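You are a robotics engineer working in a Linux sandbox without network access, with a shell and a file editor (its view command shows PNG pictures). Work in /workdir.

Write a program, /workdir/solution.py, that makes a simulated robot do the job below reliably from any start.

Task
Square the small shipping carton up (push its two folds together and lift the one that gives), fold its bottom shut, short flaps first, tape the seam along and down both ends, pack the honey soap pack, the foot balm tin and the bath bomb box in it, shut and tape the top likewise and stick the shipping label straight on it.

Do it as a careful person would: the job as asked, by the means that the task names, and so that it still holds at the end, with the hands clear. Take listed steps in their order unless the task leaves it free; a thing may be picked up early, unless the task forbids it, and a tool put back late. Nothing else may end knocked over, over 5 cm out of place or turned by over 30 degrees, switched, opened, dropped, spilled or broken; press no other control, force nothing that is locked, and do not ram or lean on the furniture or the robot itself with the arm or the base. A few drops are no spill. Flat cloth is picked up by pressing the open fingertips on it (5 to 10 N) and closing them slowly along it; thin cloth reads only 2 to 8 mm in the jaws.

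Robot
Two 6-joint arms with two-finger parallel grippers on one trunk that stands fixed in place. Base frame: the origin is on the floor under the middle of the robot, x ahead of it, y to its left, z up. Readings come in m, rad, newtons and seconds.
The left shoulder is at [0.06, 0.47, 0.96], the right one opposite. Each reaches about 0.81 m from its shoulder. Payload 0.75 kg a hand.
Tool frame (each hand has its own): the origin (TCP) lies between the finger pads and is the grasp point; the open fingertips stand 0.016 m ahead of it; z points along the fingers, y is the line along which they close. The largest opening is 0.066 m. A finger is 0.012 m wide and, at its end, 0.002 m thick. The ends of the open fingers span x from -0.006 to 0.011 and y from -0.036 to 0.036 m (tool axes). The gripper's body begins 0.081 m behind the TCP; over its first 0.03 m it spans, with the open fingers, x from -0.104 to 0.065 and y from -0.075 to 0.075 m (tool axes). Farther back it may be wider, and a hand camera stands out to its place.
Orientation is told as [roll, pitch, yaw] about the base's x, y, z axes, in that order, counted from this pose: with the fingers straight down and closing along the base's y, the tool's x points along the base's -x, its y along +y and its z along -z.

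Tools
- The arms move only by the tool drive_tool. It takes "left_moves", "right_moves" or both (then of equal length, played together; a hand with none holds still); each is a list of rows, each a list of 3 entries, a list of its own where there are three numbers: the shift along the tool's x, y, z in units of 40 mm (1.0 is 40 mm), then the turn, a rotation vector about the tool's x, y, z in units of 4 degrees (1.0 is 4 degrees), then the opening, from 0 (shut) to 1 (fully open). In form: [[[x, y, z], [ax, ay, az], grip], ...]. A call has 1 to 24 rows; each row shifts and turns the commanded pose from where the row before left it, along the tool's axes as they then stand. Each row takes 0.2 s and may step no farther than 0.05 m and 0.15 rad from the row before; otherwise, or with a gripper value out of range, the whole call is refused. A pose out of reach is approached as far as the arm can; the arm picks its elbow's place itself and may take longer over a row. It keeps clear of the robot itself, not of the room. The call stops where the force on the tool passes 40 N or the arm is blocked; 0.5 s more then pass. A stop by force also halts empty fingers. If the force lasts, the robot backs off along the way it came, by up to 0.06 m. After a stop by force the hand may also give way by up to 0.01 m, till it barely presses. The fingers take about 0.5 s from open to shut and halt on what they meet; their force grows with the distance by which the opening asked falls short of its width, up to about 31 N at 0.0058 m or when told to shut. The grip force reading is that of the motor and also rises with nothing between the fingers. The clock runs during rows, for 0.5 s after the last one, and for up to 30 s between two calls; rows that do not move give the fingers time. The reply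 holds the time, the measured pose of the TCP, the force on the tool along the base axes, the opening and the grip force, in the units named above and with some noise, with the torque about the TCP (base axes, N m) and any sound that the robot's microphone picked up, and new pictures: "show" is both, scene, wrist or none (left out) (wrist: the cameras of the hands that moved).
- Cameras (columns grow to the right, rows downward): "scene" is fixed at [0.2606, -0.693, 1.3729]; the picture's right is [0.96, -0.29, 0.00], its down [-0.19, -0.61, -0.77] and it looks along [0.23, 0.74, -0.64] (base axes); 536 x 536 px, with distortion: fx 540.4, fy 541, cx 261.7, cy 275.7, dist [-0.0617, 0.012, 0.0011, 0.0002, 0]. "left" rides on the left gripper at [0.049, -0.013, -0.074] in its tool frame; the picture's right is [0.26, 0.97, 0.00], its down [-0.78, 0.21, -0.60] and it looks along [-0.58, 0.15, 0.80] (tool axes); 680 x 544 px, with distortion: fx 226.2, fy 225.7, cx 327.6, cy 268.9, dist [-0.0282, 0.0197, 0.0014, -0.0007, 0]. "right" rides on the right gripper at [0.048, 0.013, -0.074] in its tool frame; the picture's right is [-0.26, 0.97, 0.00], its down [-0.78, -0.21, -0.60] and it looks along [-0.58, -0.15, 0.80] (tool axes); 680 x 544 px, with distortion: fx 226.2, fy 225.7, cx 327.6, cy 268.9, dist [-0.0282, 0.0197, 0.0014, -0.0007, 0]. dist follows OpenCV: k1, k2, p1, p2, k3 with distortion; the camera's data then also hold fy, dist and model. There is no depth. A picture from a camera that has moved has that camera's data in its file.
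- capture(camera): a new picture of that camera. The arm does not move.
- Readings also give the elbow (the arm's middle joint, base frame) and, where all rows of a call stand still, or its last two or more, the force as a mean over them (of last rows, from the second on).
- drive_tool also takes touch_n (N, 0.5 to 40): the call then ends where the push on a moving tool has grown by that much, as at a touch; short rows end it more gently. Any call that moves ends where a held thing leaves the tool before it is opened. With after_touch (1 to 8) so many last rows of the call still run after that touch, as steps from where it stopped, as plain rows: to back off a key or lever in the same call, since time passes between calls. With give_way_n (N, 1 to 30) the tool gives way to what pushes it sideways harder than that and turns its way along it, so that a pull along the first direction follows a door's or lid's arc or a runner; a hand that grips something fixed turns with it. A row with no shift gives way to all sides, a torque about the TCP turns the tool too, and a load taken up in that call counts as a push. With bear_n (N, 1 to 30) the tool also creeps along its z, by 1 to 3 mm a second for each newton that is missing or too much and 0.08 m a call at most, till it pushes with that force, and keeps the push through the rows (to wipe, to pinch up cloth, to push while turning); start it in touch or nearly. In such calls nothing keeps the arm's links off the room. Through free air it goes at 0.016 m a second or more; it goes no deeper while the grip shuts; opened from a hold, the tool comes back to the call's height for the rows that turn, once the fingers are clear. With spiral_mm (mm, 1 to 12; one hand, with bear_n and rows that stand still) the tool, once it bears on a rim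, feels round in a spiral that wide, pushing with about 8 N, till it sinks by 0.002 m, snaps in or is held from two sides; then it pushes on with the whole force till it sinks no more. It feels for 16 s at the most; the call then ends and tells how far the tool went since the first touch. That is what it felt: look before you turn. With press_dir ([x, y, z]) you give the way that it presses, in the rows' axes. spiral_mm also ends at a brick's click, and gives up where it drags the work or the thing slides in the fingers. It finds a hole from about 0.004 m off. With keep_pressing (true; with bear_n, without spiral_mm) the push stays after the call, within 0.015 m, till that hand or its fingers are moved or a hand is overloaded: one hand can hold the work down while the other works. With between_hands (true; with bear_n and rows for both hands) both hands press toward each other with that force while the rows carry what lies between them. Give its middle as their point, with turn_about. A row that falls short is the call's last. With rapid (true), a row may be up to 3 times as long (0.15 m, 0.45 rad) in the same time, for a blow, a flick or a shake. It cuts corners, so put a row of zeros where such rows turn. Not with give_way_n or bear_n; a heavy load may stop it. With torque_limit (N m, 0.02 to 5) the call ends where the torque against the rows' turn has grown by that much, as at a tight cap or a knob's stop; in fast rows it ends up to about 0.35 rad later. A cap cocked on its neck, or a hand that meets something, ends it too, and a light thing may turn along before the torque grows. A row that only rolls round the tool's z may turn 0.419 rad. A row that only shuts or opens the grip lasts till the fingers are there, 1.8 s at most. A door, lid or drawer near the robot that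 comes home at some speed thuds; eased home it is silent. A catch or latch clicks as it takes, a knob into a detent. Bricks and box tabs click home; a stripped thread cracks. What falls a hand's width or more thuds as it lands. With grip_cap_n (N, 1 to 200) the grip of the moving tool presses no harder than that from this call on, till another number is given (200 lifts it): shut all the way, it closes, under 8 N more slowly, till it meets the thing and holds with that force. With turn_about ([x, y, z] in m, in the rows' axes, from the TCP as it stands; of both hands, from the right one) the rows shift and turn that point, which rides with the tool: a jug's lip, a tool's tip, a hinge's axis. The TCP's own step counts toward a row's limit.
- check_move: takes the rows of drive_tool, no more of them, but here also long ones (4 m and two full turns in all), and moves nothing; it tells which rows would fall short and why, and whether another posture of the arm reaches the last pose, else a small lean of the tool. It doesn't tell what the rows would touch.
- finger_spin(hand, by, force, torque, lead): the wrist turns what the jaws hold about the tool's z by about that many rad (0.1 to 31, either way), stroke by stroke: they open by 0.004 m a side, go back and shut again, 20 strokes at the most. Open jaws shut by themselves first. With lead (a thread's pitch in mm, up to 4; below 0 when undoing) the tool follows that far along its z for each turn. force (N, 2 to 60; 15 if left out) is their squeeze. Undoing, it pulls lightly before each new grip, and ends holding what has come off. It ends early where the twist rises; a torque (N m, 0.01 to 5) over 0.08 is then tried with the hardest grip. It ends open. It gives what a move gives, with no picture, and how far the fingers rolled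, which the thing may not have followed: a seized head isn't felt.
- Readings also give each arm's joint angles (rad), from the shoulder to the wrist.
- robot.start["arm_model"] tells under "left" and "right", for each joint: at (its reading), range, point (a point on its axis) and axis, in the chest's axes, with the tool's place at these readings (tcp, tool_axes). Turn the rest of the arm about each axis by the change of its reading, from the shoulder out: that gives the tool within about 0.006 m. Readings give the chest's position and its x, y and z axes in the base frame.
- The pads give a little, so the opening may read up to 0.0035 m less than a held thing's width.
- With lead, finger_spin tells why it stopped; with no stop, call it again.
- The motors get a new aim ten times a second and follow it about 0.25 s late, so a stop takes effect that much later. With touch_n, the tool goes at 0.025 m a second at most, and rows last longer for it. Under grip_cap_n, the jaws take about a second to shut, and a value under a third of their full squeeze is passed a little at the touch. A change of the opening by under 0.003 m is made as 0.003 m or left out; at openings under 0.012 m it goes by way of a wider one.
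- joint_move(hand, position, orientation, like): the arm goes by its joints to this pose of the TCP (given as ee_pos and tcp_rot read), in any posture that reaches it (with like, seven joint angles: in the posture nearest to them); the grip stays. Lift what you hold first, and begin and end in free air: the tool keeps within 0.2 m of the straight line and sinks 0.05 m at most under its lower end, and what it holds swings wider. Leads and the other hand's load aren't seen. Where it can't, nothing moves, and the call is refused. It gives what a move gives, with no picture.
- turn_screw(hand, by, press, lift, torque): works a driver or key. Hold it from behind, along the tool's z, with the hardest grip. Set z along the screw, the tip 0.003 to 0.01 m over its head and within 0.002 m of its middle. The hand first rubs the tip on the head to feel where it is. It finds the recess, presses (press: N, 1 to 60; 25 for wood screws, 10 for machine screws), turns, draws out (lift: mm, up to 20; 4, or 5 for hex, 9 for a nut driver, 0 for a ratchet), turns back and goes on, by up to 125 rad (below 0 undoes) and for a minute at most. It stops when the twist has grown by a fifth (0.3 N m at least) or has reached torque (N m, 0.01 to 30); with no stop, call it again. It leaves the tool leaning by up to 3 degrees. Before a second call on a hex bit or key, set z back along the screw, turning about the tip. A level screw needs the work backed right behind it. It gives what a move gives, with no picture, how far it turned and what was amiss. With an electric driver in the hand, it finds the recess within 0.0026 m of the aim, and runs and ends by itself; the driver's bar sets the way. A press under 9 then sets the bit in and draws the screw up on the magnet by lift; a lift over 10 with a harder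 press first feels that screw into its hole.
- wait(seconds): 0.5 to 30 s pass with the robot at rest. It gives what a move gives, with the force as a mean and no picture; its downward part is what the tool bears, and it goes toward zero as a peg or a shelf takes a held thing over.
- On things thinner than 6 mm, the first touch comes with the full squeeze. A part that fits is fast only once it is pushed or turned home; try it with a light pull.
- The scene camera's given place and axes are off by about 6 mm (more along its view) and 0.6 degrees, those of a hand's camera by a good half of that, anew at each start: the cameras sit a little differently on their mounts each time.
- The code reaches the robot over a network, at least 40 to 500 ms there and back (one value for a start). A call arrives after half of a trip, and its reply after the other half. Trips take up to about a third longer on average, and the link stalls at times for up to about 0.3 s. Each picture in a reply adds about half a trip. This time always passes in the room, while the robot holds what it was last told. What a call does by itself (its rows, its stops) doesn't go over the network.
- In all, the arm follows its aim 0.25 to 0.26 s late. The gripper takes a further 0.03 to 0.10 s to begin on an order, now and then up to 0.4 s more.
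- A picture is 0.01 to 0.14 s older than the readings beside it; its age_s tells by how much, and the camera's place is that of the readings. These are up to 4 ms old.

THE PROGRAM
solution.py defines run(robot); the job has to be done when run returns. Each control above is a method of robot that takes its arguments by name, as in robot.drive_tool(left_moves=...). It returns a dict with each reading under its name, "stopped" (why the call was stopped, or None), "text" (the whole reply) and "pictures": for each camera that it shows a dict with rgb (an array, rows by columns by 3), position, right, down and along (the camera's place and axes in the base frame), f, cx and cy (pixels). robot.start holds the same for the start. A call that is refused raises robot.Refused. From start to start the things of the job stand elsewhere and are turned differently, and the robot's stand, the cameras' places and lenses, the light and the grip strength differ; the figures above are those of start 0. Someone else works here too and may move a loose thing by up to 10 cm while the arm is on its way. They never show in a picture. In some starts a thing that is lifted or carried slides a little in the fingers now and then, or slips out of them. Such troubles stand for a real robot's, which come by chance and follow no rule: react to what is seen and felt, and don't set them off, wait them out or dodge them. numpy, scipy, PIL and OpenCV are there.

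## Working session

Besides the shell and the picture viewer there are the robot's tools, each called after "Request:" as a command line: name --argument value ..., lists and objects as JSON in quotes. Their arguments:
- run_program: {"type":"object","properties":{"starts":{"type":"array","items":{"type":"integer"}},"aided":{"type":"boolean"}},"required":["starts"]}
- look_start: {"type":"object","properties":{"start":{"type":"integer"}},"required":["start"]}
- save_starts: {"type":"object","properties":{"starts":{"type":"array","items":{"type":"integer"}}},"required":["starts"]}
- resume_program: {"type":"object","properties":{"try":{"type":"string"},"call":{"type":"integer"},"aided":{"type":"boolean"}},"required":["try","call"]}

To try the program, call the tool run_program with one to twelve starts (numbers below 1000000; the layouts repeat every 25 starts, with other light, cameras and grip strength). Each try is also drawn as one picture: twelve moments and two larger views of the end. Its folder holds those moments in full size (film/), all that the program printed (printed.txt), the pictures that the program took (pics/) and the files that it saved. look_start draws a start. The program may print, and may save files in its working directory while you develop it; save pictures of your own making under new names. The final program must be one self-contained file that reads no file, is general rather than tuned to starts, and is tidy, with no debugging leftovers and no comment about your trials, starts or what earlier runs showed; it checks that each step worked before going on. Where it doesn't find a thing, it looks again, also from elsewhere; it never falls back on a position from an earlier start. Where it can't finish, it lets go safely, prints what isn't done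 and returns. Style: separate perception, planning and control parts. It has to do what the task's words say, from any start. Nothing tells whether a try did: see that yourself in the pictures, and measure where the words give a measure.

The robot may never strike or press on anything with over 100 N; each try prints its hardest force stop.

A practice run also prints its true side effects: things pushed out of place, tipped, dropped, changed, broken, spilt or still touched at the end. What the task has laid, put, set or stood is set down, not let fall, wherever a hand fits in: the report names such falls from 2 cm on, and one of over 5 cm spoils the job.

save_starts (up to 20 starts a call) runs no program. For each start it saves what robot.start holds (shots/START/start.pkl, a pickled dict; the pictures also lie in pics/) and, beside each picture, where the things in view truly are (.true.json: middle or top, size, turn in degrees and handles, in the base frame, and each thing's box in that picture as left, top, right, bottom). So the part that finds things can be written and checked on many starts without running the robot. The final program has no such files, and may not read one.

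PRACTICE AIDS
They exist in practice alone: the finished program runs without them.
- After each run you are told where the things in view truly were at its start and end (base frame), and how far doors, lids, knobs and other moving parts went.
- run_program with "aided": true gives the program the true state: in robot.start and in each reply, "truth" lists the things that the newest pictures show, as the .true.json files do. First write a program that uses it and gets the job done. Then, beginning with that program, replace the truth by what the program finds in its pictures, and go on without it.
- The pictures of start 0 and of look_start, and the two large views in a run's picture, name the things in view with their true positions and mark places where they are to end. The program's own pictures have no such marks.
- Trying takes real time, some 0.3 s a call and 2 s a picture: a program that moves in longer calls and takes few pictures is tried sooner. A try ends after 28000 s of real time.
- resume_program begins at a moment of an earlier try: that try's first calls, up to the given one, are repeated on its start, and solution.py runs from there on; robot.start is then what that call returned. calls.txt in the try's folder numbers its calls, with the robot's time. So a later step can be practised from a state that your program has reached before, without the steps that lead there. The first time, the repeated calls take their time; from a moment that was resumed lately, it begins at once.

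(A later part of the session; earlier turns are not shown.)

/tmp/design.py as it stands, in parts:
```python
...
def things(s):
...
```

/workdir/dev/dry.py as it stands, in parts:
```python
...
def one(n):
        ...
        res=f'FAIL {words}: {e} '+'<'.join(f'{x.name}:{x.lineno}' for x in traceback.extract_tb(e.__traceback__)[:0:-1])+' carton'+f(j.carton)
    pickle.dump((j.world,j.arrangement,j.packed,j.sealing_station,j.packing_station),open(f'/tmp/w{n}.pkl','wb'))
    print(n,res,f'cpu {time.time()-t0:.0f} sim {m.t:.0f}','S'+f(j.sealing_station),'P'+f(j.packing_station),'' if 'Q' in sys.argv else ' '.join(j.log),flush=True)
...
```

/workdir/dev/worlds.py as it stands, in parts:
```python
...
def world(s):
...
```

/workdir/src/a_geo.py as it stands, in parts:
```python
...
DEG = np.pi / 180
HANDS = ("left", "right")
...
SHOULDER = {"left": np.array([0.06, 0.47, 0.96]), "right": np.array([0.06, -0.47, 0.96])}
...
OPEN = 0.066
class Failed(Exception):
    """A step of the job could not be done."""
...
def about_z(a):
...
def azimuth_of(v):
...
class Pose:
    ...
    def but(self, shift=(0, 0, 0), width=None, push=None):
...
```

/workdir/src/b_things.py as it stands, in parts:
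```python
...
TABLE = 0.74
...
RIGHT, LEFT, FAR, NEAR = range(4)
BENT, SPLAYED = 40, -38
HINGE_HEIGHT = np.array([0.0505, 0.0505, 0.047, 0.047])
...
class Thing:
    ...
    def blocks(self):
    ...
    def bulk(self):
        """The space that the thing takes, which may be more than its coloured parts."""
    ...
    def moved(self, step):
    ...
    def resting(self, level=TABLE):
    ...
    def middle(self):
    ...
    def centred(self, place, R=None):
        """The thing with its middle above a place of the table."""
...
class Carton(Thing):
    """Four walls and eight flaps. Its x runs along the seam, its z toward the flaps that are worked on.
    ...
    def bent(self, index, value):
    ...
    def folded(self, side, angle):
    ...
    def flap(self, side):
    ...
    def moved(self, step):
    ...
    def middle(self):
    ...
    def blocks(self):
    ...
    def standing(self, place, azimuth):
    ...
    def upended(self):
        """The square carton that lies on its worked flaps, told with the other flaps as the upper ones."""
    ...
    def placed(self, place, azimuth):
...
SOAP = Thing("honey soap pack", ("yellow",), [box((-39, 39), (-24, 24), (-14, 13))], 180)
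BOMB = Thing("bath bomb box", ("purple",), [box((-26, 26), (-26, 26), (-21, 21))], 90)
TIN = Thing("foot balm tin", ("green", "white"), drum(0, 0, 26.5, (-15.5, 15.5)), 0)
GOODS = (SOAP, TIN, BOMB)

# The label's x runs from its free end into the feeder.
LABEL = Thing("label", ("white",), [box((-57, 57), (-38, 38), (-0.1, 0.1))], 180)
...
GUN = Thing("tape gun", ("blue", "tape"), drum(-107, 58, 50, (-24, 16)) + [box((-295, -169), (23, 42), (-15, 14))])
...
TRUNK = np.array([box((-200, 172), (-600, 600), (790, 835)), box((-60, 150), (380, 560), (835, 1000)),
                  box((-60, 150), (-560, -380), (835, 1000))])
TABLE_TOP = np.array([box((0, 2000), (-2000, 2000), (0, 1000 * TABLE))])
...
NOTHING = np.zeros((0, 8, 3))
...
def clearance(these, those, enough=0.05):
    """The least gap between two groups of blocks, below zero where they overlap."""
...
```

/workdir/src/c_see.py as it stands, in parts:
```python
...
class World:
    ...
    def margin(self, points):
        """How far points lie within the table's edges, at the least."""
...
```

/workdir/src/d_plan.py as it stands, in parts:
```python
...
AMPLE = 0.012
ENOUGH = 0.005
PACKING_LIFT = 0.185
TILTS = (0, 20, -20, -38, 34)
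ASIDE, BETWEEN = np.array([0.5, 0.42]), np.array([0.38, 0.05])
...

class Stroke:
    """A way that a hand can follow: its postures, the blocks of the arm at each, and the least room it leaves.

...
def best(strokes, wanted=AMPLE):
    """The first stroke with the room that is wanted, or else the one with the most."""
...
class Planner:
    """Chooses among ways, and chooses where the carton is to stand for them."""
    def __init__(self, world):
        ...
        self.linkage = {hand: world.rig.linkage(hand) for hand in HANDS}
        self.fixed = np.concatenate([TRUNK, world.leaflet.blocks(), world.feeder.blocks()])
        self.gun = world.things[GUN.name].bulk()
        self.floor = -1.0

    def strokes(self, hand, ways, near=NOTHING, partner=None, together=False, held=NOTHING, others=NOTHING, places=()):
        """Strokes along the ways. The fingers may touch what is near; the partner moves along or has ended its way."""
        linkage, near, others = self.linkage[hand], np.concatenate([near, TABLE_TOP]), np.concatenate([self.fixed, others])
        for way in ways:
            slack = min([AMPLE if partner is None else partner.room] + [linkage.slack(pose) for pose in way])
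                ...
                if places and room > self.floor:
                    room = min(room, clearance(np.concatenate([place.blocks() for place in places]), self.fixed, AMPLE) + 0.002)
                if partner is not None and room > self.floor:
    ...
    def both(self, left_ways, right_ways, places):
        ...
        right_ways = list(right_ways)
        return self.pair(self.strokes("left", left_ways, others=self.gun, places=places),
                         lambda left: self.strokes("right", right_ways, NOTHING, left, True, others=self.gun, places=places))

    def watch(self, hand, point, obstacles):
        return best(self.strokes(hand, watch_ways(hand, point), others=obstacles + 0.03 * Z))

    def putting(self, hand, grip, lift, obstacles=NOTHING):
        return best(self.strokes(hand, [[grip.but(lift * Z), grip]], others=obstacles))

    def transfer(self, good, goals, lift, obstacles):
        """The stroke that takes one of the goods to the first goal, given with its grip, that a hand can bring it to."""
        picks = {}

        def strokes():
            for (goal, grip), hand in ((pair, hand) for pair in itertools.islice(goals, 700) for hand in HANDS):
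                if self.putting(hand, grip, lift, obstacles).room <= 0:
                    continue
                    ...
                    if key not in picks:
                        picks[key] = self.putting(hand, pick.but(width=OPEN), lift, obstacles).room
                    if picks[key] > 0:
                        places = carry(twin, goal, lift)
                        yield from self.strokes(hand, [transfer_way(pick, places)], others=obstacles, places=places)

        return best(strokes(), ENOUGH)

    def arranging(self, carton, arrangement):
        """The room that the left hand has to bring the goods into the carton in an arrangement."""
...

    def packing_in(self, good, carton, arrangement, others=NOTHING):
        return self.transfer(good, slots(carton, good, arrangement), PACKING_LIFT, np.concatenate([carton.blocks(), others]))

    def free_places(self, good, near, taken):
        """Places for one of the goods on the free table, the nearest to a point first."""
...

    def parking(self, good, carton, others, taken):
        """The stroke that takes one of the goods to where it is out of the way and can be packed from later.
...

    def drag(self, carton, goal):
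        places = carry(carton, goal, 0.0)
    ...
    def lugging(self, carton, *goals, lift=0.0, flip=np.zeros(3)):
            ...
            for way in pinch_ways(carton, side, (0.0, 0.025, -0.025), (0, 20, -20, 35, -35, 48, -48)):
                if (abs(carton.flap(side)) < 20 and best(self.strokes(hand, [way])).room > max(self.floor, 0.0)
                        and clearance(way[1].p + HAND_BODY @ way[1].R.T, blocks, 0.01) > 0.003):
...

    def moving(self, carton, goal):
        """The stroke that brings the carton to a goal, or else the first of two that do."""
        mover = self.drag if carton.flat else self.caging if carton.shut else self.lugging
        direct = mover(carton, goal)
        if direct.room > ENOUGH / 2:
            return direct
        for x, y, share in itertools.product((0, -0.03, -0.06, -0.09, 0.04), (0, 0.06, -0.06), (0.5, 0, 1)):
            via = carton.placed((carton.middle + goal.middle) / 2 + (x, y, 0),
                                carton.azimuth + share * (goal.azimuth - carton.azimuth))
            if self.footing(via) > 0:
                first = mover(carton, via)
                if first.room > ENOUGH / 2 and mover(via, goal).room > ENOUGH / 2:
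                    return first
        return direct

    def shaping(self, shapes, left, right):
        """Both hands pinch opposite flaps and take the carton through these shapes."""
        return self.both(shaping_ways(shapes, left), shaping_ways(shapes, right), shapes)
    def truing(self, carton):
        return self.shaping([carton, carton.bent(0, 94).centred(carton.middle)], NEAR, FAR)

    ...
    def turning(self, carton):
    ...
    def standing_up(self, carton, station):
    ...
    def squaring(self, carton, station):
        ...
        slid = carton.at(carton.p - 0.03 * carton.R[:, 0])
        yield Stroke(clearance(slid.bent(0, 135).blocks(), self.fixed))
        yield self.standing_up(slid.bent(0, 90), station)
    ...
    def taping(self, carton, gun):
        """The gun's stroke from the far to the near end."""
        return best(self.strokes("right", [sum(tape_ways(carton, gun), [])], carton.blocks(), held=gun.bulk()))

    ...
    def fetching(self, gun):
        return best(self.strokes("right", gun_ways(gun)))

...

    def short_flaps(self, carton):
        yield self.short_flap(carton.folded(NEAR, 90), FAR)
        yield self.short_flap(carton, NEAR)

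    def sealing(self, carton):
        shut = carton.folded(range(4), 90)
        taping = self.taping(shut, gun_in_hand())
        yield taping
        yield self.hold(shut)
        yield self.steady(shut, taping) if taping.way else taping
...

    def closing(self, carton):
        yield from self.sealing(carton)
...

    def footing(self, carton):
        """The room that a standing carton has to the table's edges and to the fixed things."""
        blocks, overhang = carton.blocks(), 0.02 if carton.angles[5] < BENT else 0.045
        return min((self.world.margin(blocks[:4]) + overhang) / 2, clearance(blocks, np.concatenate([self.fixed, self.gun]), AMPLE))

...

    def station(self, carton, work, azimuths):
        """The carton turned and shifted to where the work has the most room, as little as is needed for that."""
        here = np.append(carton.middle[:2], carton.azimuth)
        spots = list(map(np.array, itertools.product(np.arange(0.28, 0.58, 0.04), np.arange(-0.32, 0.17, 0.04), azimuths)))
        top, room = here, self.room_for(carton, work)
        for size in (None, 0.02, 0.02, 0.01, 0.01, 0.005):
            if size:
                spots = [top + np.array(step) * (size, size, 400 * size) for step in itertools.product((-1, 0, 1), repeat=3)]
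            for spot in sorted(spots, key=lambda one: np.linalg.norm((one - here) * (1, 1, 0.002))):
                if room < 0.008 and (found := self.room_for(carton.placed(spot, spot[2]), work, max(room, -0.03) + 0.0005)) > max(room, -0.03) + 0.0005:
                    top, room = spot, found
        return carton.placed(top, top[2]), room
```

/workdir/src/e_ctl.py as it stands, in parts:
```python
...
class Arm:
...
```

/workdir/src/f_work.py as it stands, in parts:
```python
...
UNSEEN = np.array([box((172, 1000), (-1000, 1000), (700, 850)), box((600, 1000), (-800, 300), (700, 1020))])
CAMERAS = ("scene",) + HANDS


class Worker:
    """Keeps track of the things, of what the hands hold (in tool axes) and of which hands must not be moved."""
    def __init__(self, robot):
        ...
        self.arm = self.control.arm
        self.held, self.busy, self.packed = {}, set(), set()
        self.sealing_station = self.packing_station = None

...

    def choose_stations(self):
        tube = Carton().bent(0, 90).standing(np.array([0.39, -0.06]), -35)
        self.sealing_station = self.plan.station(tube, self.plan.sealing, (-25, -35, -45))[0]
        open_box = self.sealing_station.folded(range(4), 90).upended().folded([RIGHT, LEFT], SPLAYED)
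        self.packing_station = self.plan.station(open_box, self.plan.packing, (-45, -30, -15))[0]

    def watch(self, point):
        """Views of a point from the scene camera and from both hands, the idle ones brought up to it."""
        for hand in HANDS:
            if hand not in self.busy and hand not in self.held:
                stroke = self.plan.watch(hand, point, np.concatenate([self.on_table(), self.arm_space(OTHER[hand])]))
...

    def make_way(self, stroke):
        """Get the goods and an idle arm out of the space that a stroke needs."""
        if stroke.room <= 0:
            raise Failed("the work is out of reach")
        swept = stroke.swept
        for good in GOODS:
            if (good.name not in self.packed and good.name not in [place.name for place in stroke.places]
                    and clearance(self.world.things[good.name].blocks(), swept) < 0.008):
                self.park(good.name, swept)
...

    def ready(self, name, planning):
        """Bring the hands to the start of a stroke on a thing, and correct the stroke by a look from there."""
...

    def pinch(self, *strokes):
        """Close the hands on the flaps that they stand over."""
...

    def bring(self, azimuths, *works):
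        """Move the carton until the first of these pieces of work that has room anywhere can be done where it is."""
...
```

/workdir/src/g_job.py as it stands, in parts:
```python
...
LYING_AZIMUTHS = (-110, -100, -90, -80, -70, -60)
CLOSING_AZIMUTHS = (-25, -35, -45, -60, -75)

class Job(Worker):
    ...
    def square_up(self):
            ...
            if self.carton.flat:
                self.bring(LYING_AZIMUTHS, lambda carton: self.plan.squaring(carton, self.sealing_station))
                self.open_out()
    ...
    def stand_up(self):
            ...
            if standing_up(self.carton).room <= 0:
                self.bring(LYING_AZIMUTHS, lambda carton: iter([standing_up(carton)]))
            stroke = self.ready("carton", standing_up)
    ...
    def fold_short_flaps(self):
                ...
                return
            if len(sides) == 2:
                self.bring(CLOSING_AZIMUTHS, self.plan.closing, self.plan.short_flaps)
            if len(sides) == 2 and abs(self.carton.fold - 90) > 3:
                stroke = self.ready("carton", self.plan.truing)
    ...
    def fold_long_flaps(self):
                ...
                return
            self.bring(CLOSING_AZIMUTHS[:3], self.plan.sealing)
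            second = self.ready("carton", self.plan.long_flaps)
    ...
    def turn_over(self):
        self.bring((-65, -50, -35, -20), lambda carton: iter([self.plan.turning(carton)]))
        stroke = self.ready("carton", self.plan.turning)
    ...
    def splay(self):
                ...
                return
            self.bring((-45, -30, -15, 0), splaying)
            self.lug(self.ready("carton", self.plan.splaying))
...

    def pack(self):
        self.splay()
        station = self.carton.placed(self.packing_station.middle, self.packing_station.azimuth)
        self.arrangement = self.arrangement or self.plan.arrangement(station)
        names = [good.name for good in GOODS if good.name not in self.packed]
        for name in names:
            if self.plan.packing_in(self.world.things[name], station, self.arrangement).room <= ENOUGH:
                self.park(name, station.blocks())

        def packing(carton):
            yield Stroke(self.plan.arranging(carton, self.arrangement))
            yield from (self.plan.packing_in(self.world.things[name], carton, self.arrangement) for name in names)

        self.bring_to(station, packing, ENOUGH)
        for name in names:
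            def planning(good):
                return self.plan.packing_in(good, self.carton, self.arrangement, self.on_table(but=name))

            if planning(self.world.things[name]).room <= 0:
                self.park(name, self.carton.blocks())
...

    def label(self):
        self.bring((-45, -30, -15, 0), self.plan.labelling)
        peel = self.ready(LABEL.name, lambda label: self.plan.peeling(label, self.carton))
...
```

```bash
cd /workdir && python3 - <<'E'
p='src/d_plan.py'; s=open(p).read()
s=s.replace('''        self.fixed = np.concatenate([TRUNK, world.leaflet.blocks(), world.feeder.blocks()])
        self.gun = world.things[GUN.name].bulk()
        self.floor = -1.0
''','''        self.fixed = np.concatenate([TRUNK, world.leaflet.blocks(), world.feeder.blocks()])
        self.floor = -1.0

    def obstacles(self, moved):
        """The fixed things, and the loose ones but for the carton and those that are named as moved."""
        return np.concatenate([self.fixed] + [thing.bulk() for name, thing in self.world.things.items()
                                              if name not in ("carton", LABEL.name, *moved)])
''')
s=s.replace('''    def strokes(self, hand, ways, near=NOTHING, partner=None, together=False, held=NOTHING, others=NOTHING, places=()):
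        """Strokes along the ways. The fingers may touch what is near; the partner moves along or has ended its way."""
        linkage, near, others = self.linkage[hand], np.concatenate([near, TABLE_TOP]), np.concatenate([self.fixed, others])
''','''    def strokes(self, hand, ways, near=NOTHING, partner=None, together=False, held=NOTHING, others=NOTHING, places=(), moved=()):
        """Strokes along the ways. The fingers may touch what is near; the partner moves along or has ended its way."""
        linkage, near, around = self.linkage[hand], np.concatenate([near, TABLE_TOP]), self.obstacles(moved)
        others = np.concatenate([around, others])
''')
s=s.replace("for place in places]), self.fixed, AMPLE) + 0.002)","for place in places]), around, AMPLE) + 0.002)")
s=s.replace(", others=self.gun","")
s=s.replace('''    def putting(self, hand, grip, lift, obstacles=NOTHING):
        return best(self.strokes(hand, [[grip.but(lift * Z), grip]], others=obstacles))

    def transfer(self, good, goals, lift, obstacles):
        """The stroke that takes one of the goods to the first goal, given with its grip, that a hand can bring it to."""
        picks = {}
''','''    def putting(self, hand, grip, lift, obstacles=NOTHING, moved=GOODS_NAMES):
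        return best(self.strokes(hand, [[grip.but(lift * Z), grip]], others=obstacles, moved=moved))

    def transfer(self, good, goals, lift, obstacles, moved):
        """The stroke that takes one of the goods to the first goal, given with its grip, that a hand can bring it to."""
        picks = {}
''')
s=s.replace("if self.putting(hand, grip, lift, obstacles).room <= 0:","if self.putting(hand, grip, lift, obstacles, moved).room <= 0:")
s=s.replace("pick.but(width=OPEN), lift, obstacles).room","pick.but(width=OPEN), lift, obstacles, moved).room")
s=s.replace("others=obstacles, places=places)\n\n        return best(strokes(), ENOUGH)","others=obstacles, places=places, moved=moved)\n\n        return best(strokes(), ENOUGH)")
s=s.replace('''    def packing_in(self, good, carton, arrangement, others=NOTHING):
        return self.transfer(good, slots(carton, good, arrangement), PACKING_LIFT, np.concatenate([carton.blocks(), others]))
''','''    def packing_in(self, good, carton, arrangement):
        return self.transfer(good, slots(carton, good, arrangement), PACKING_LIFT, carton.blocks(), [good.name])
''')
a=s.index("    def free_places(self"); b=s.index("    def drag(self")
s=s[:a]+'''    def free_places(self, good, near):
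        """Places for one of the goods on the free table, the nearest to a point first."""
        spots = map(np.array, itertools.product(np.arange(0.22, 0.63, 0.025), np.arange(-0.15, 0.55, 0.025)))
        taken = np.concatenate([self.obstacles([good.name]), self.world.carton.blocks()])
        for spot, yaw in itertools.product(sorted(spots, key=lambda one: np.linalg.norm(one - near)), (0, 45, 90, 135)):
            if yaw < max(good.symmetry, 1):
                goal = good.centred(spot, about_z((azimuth_of(SHOULDER["left"][:2] - spot) + yaw) * DEG)).resting(TABLE + 0.002)
                if self.world.margin(goal.blocks()) > 0.02 and clearance(goal.blocks(), taken) > 0.03:
                    yield goal

    def putting_down(self, good, goals):
        grips = ((twin, grip_on(twin, tilt)) for goal in goals for tilt in TILTS for twin in twins(goal))
        return self.transfer(good, grips, 0.06, self.world.carton.blocks(), [good.name])

    def parking(self, good, carton):
        """The stroke that takes one of the goods to where it is out of the way and can be packed from later.

        If no hand reaches both places, the stroke takes it to where the left hand can go on with it.
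        """
        arrangement = self.arrangement(carton)
        aside = (goal for goal in self.free_places(good, ASIDE) if self.packing_in(goal, carton, arrangement).room > ENOUGH)
        between = (goal for goal in self.free_places(good, BETWEEN) if np.linalg.norm(goal.p - good.p) > 0.05
                   and self.putting("left", grip_on(goal, 20).but(width=OPEN), 0.06, moved=[good.name]).room > ENOUGH)
        direct = self.putting_down(good, itertools.islice(aside, 12))
        return direct if direct.room > 0 else self.putting_down(good, between)

'''+s[b:]
s=s.replace("if (abs(carton.flap(side)) < 20 and best","if (carton.flap(side) < 20 and best")
a=s.index("    def moving(self"); b=s.index("    def shaping(self")
s=s[:a]+'''    def moving(self, carton, goal):
        """The stroke that brings the carton to a goal, or else the first of two that do."""
        mover = self.drag if carton.flat else self.caging if carton.shut else self.lugging
        direct = mover(carton, goal)
        if direct.room > ENOUGH / 2:
            return direct
        ends = spot_of(carton), spot_of(goal)
        shifts = itertools.product(np.arange(-0.12, 0.07, 0.03), np.arange(-0.12, 0.13, 0.04), range(-60, 61, 20))
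        vias = (carton.placed(spot, spot[2]) for spot in sorted((np.mean(ends, 0) + shift for shift in shifts),
                                                                key=lambda one: sum(apart(one, end) ** 2 for end in ends)))
        for via in itertools.islice((via for via in vias if self.footing(via) > 0), 60):
            first = mover(carton, via)
            if first.room > ENOUGH / 2 and mover(via, goal).room > ENOUGH / 2:
                return first
        return direct

'''+s[b:]
s=s.replace("carton.bent(0, 94).centred(carton.middle)]","carton.bent(0, 90 + 2 * np.sign(90 - carton.fold)).centred(carton.middle)]")
s=s.replace("yield Stroke(clearance(slid.bent(0, 135).blocks(), self.fixed))","yield Stroke(clearance(slid.bent(0, 135).blocks(), self.obstacles(())))")
s=s.replace("carton.blocks(), held=gun.bulk()))","carton.blocks(), held=gun.bulk(), moved=[GUN.name]))")
s=s.replace('''best(self.strokes("right", gun_ways(gun)))''','''best(self.strokes("right", gun_ways(gun), moved=[GUN.name]))''')
a=s.index("    def short_flaps(self"); b=s.index("    def sealing(self")
s=s[:a]+'''    def short_flaps(self, carton):
        square = carton.bent(0, 90).centred(carton.middle)
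        if carton.flap(FAR) < LEVEL:
            yield self.short_flap(square.folded(NEAR, 90), FAR)
        if carton.flap(NEAR) < LEVEL:
            yield self.short_flap(square, NEAR)
            yield self.truing(carton)

'''+s[b:]
a=s.index("    def closing(self"); b=s.index("    def footing(self")
s=s[:a]+s[b:]
s=s.replace("clearance(blocks, np.concatenate([self.fixed, self.gun]), AMPLE))","clearance(blocks, self.obstacles(()), AMPLE))")
a=s.index("    def station(self")
s=s[:a]+'''    def station(self, carton, work, azimuths):
        """The carton turned and shifted to a place nearby where the work has room, and that room."""
        def room_at(spot, floor):
            return self.room_for(carton.placed(spot, spot[2]), work, floor)

        top = here = spot_of(carton)
        room = self.room_for(carton, work)
        spots = list(map(np.array, itertools.product(np.arange(0.28, 0.58, 0.03), np.arange(-0.32, 0.2, 0.03), azimuths)))
        for size in (None, 0.015, 0.015, 0.008, 0.008):
            if size:
                spots = [top + np.array(step) * (size, size, 400 * size) for step in itertools.product((-1, 0, 1), repeat=3)]
            for spot in sorted(spots, key=lambda one: apart(one, here)):
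                if room < 0.008 and (found := room_at(spot, floor := max(room, -0.03) + 0.0005)) > floor:
                    top, room = spot, found
        floor = min(room, 0.008) - 0.002
        for step in np.diag([0.01, 0.01, 3.0]):
            up, down = (len(list(itertools.takewhile(lambda k: room_at(top + k * way, floor) > floor, (1, 2, 3))))
                        for way in (step, -step))
            top = top + step * (up - down) / 2
        return carton.placed(top, top[2]), room
'''
s=s.replace('''class Stroke:''','''def spot_of(carton):
    return np.append(carton.middle[:2], carton.azimuth)


def apart(spot, other):
    return np.linalg.norm((spot - other) * (1, 1, 0.002))


class Stroke:''')
open(p,'w').write(s)

p='src/b_things.py'; s=open(p).read()
s=s.replace("BENT, SPLAYED = 40, -38","LEVEL, BENT, SPLAYED = 75, 40, -38").replace("GOODS = (SOAP, TIN, BOMB)\n","GOODS = (SOAP, TIN, BOMB)\nGOODS_NAMES = [good.name for good in GOODS]\n")
open(p,'w').write(s)

p='src/f_work.py'; s=open(p).read()
a=s.index("    def choose_stations(self"); b=s.index("    def watch(self")
s=s[:a]+'''    def choose_stations(self):
        """Where the carton is to stand for its short flaps and for packing, once the goods are out of the way."""
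        cleared = copy.copy(self.world)
        cleared.things = {name: thing for name, thing in self.world.things.items() if name not in GOODS_NAMES}
        plan, tube = Planner(cleared), Carton().bent(0, 90).standing(np.array([0.39, -0.02]), -50)
        self.folding_station = plan.station(tube, plan.short_flaps, FOLDING_AZIMUTHS)[0]
        open_box = self.folding_station.folded(range(4), 90).upended().folded([RIGHT, LEFT], SPLAYED)
        self.packing_station = plan.station(open_box.placed(self.folding_station.middle, -50), plan.packing, PACKING_AZIMUTHS)[0]

'''+s[b:]
s=s.replace("self.sealing_station = self.packing_station = None","self.folding_station = self.packing_station = None")
s=s.replace('CAMERAS = ("scene",) + HANDS\n','CAMERAS = ("scene",) + HANDS\nFOLDING_AZIMUTHS = (-25, -35, -45, -55, -65, -75, -85)\nPACKING_AZIMUTHS = (-15, -30, -45, -60, -75, -90)\n')
a=s.index("    def make_way(self"); b=s.index("    def ready(self")
s=s[:a]+'''    def make_way(self, stroke):
        """Get an idle arm out of the space that a stroke needs."""
        if stroke.room <= 0:
            raise Failed("the work is out of reach")
        self.rest(*(hand for hand in HANDS if hand not in stroke.hands | self.busy
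                    and clearance(self.arm_space(hand), stroke.swept) < 0.025))

'''+s[b:]
a=s.index("    def parking(self"); b=s.index("    def pinch(self")
s=s[:a]+'''    def parking(self, good):
        return self.plan.parking(good, self.packing_station)

    def parked(self, good):
        return self.plan.packing_in(good, self.packing_station, self.plan.arrangement(self.packing_station)).room > ENOUGH / 2

    def park(self, name):
        """Put one of the goods aside on the table."""
        for _ in range(3):
            if self.parked(self.find(self.move_good(name, self.parking).resting())):
                return

    def clear_table(self):
        """Put the goods aside, the leftmost first, unless they lie as well where they are."""
        for good in sorted((thing for name, thing in self.world.things.items() if name in GOODS_NAMES), key=lambda one: -one.p[1]):
            stroke = self.parking(good)
            if stroke.room > 0 and not (self.parked(good) and np.linalg.norm(good.p[:2] - ASIDE) <
                                        np.linalg.norm(stroke.places[-1].p[:2] - ASIDE) + 0.04):
                self.park(good.name)

'''+s[b:]
a=s.index("    def bring(self")
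s=s[:a]+'''    def bring(self, work, azimuths, goal=None):
        """Move the carton until a piece of work can be done where it is, by way of a goal if one is given."""
        for attempt in range(7):
            room = self.plan.room_for(self.carton, work)
            arrived = goal is not None and apart(spot_of(self.carton), spot_of(goal)) < 0.012
            if room > (0.0 if arrived or attempt > 3 else ENOUGH):
                return
            if goal is None or arrived:
                goal, most = self.plan.station(self.carton, work, azimuths)
                if most <= max(room + 0.002, 0.0):
                    break
            stroke = self.ready("carton", lambda carton: self.plan.moving(carton, carton.placed(goal.middle, goal.azimuth)))
            (self.drag if self.carton.flat else self.clamp if self.carton.shut else self.lug)(stroke)
            self.find(stroke.places[-1], self.carton)
        if self.plan.room_for(self.carton, work) <= 0:
            raise Failed("the carton cannot be brought into reach")
'''
open(p,'w').write(s)

p='src/g_job.py'; s=open(p).read()
s=s.replace("CLOSING_AZIMUTHS = (-25, -35, -45, -60, -75)","SEALING_AZIMUTHS = (-20, -28, -36, -44, -52)")
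s=s.replace("self.bring(LYING_AZIMUTHS, lambda carton: self.plan.squaring(carton, self.sealing_station))","self.bring(lambda carton: self.plan.squaring(carton, self.folding_station), LYING_AZIMUTHS)")
s=s.replace("self.sealing_station","self.folding_station")
s=s.replace("self.bring(LYING_AZIMUTHS, lambda carton: iter([standing_up(carton)]))","self.bring(lambda carton: iter([standing_up(carton)]), LYING_AZIMUTHS)")
s=s.replace("< 75]","< LEVEL]")
s=s.replace('''            if len(sides) == 2:
                self.bring(CLOSING_AZIMUTHS, self.plan.closing, self.plan.short_flaps)
''','''            self.bring(self.plan.short_flaps, FOLDING_AZIMUTHS)
''')
s=s.replace("self.bring(CLOSING_AZIMUTHS[:3], self.plan.sealing)","self.bring(self.plan.sealing, SEALING_AZIMUTHS)")
s=s.replace("self.bring((-65, -50, -35, -20), lambda carton: iter([self.plan.turning(carton)]))","self.bring(lambda carton: iter([self.plan.turning(carton)]), (-65, -50, -35, -20))")
s=s.replace("self.bring((-45, -30, -15, 0), splaying)","self.bring(splaying, (-60, -45, -30, -15, 0))")
s=s.replace("self.bring((-45, -30, -15, 0), self.plan.labelling)","self.bring(self.plan.labelling, (-45, -30, -15, 0))")
a=s.index("    def pack(self"); b=s.index("    def label(self")
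s=s[:a]+'''    def pack(self):
        self.splay()
        self.arrangement = self.arrangement or self.plan.arrangement(self.packing_station)
        for name in (name for name in GOODS_NAMES if name in self.world.things):
            def planning(good):
                return self.plan.packing_in(good, self.carton, self.arrangement)

            def packing(carton):
                yield Stroke(self.plan.arranging(carton, self.arrangement))
                yield self.plan.packing_in(self.world.things[name], carton, self.arrangement)

            if planning(self.world.things[name]).room <= 0 and not self.parked(self.world.things[name]):
                self.park(name)
            self.bring(packing, PACKING_AZIMUTHS, self.packing_station)
            self.move_good(name, planning)
            self.world.things.pop(name)
            self.find(self.carton)

'''+s[b:]
open(p,'w').write(s)
import re
for p in ('dev/dry.py','dev/devjob.py'):
    s=open(p).read().replace('sealing_station','folding_station').replace('j.packed,',''); open(p,'w').write(s)
s=open('src/f_work.py').read().replace("self.held, self.busy, self.packed = {}, set(), set()","self.held, self.busy = {}, set()"); open('src/f_work.py','w').write(s)
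E
grep -n "packed\|self.gun\b" src/*.py; export OMP_NUM_THREADS=1 OPENBLAS_NUM_THREADS=1; timeout 500 python3 dev/dry.py 2 20 3 4 9 17 23 8 | cut -c1-500
```

```text
src/d_plan.py:221:        """The stroke that takes one of the goods to where it is out of the way and can be packed from later.
20 FAIL square the carton up: the carton cannot be brought into reach bring:243<square_up:22 carton(48,-21,-91) cpu 37 sim 227 S(47,-2,-65) P(45,7,-60) | ho(44,20) ho(39,22) ho(44,20) ba(39,5) ba(39,10) ba(39,5) fo(54,5) fo(49,5) fo(49,10) |26s
2 FAIL pack the goods: the work is out of reach make_way:126<ready:135<take:151<move_good:170<move_good:13<park:189<pack:204 carton(39,1,-42) cpu 57 sim 696 S(42,-2,-45) P(38,2,-60) | ho(37,20) ho(42,17) ho(37,20) ba(49,42) fo(59,42) |44s drag(39,-23,-100) | lug(42,-2,-45) | | lug(43,-3,-34) | | clamp(45,-3,-53) clamp(45,-3,-123) | lug(39,1,-42) two(39,1,-42)
3 FAIL square the carton up: the carton cannot be brought into reach bring:243<square_up:22 carton(49,-24,-86) cpu 42 sim 232 S(41,-2,-65) P(41,4,-45) | ho(37,12) ho(42,12) ho(37,12) fo(49,5) fo(47,12) fo(49,5) ba(34,2) ba(47,15) ba(34,2) |37s
4 OK cpu 33 sim 1241 S(43,-6,-84) P(40,8,-90) | ho(49,37) ba(39,37) fo(39,5) fo(59,37) | drag(45,-26,-87) | lug(44,-11,-117) | lug(43,-6,-83) | lug(49,-8,-41) | | clamp(49,-14,-36) clamp(49,-14,-106) | lug(46,-4,-20) two(46,-4,-20) lug(40,8,-90) ho(42,11) fo(36,5) ba(43,5) | lug(40,10,-85) | lug(47,-6,-34) | | clamp(47,-9,-30) | |
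17 FAIL pack the goods: the work is out of reach make_way:126<ready:135<take:151<move_good:170<move_good:13<park:189<pack:204 carton(37,2,-45) cpu 16 sim 630 S(40,-2,-50) P(37,2,-45) | ho(49,40) ba(59,40) | drag(34,-19,-100) | lug(40,-2,-50) | | lug(40,-3,-33) | | clamp(40,-3,-103) | lug(36,1,-27) two(36,1,-27) lug(37,2,-45) ho(33,2)
9 FAIL square the carton up: the carton cannot be brought into reach bring:243<square_up:22 carton(48,-23,-112) cpu 39 sim 234 S(47,-2,-46) P(43,5,-63) | ho(39,7) ho(39,12) ho(39,7) ba(39,17) ba(47,15) ba(39,17) fo(49,17) fo(49,22) fo(49,17) |31s
23 FAIL square the carton up: the work is out of reach make_way:126<ready:135<bring:239<square_up:22 carton(29,-34,-90) cpu 18 sim 74 S(34,1,-35) P(33,2,-50) | fo(49,42) ho(57,37) ba(44,50) |
8 OK cpu 18 sim 1197 S(44,-2,-45) P(42,5,-60) | ho(49,27) ba(37,27) fo(37,5) fo(62,27) | drag(42,-25,-88) | lug(41,-10,-28) | lug(43,-7,-29) | | | clamp(43,-7,-99) | lug(40,-8,-26) two(40,-8,-26) lug(42,5,-60) ho(41,1) fo(37,6) ba(43,9) | | lug(42,-1,-33) | | clamp(41,-7,-30) | |
```

```bash
cd /workdir && ls && wc -l src/* dev/*.py
```

```text
dev
old
pics
runs
shots
solution.py
src
start0
      0 src/__pycache__
    169 src/a_geo.py
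    238 src/b_things.py
    389 src/c_see.py
    419 src/d_plan.py
    327 src/d_ways.py
    187 src/e_ctl.py
    243 src/f_work.py
    257 src/g_job.py
    112 dev/devjob.py
     30 dev/dry.py
     14 dev/layouts.py
     83 dev/lib0.py
    111 dev/lib1.py
     44 dev/lib2.py
     61 dev/lib3.py
     30 dev/mock.py
     17 dev/mont.py
     12 dev/st.py
     24 dev/top.py
     20 dev/tr.py
     62 dev/v3.py
     34 dev/v4.py
     23 dev/vis0.py
     27 dev/why.py
     33 dev/worlds.py
   2966 totalwc: src/__pycache__: Is a directory
```

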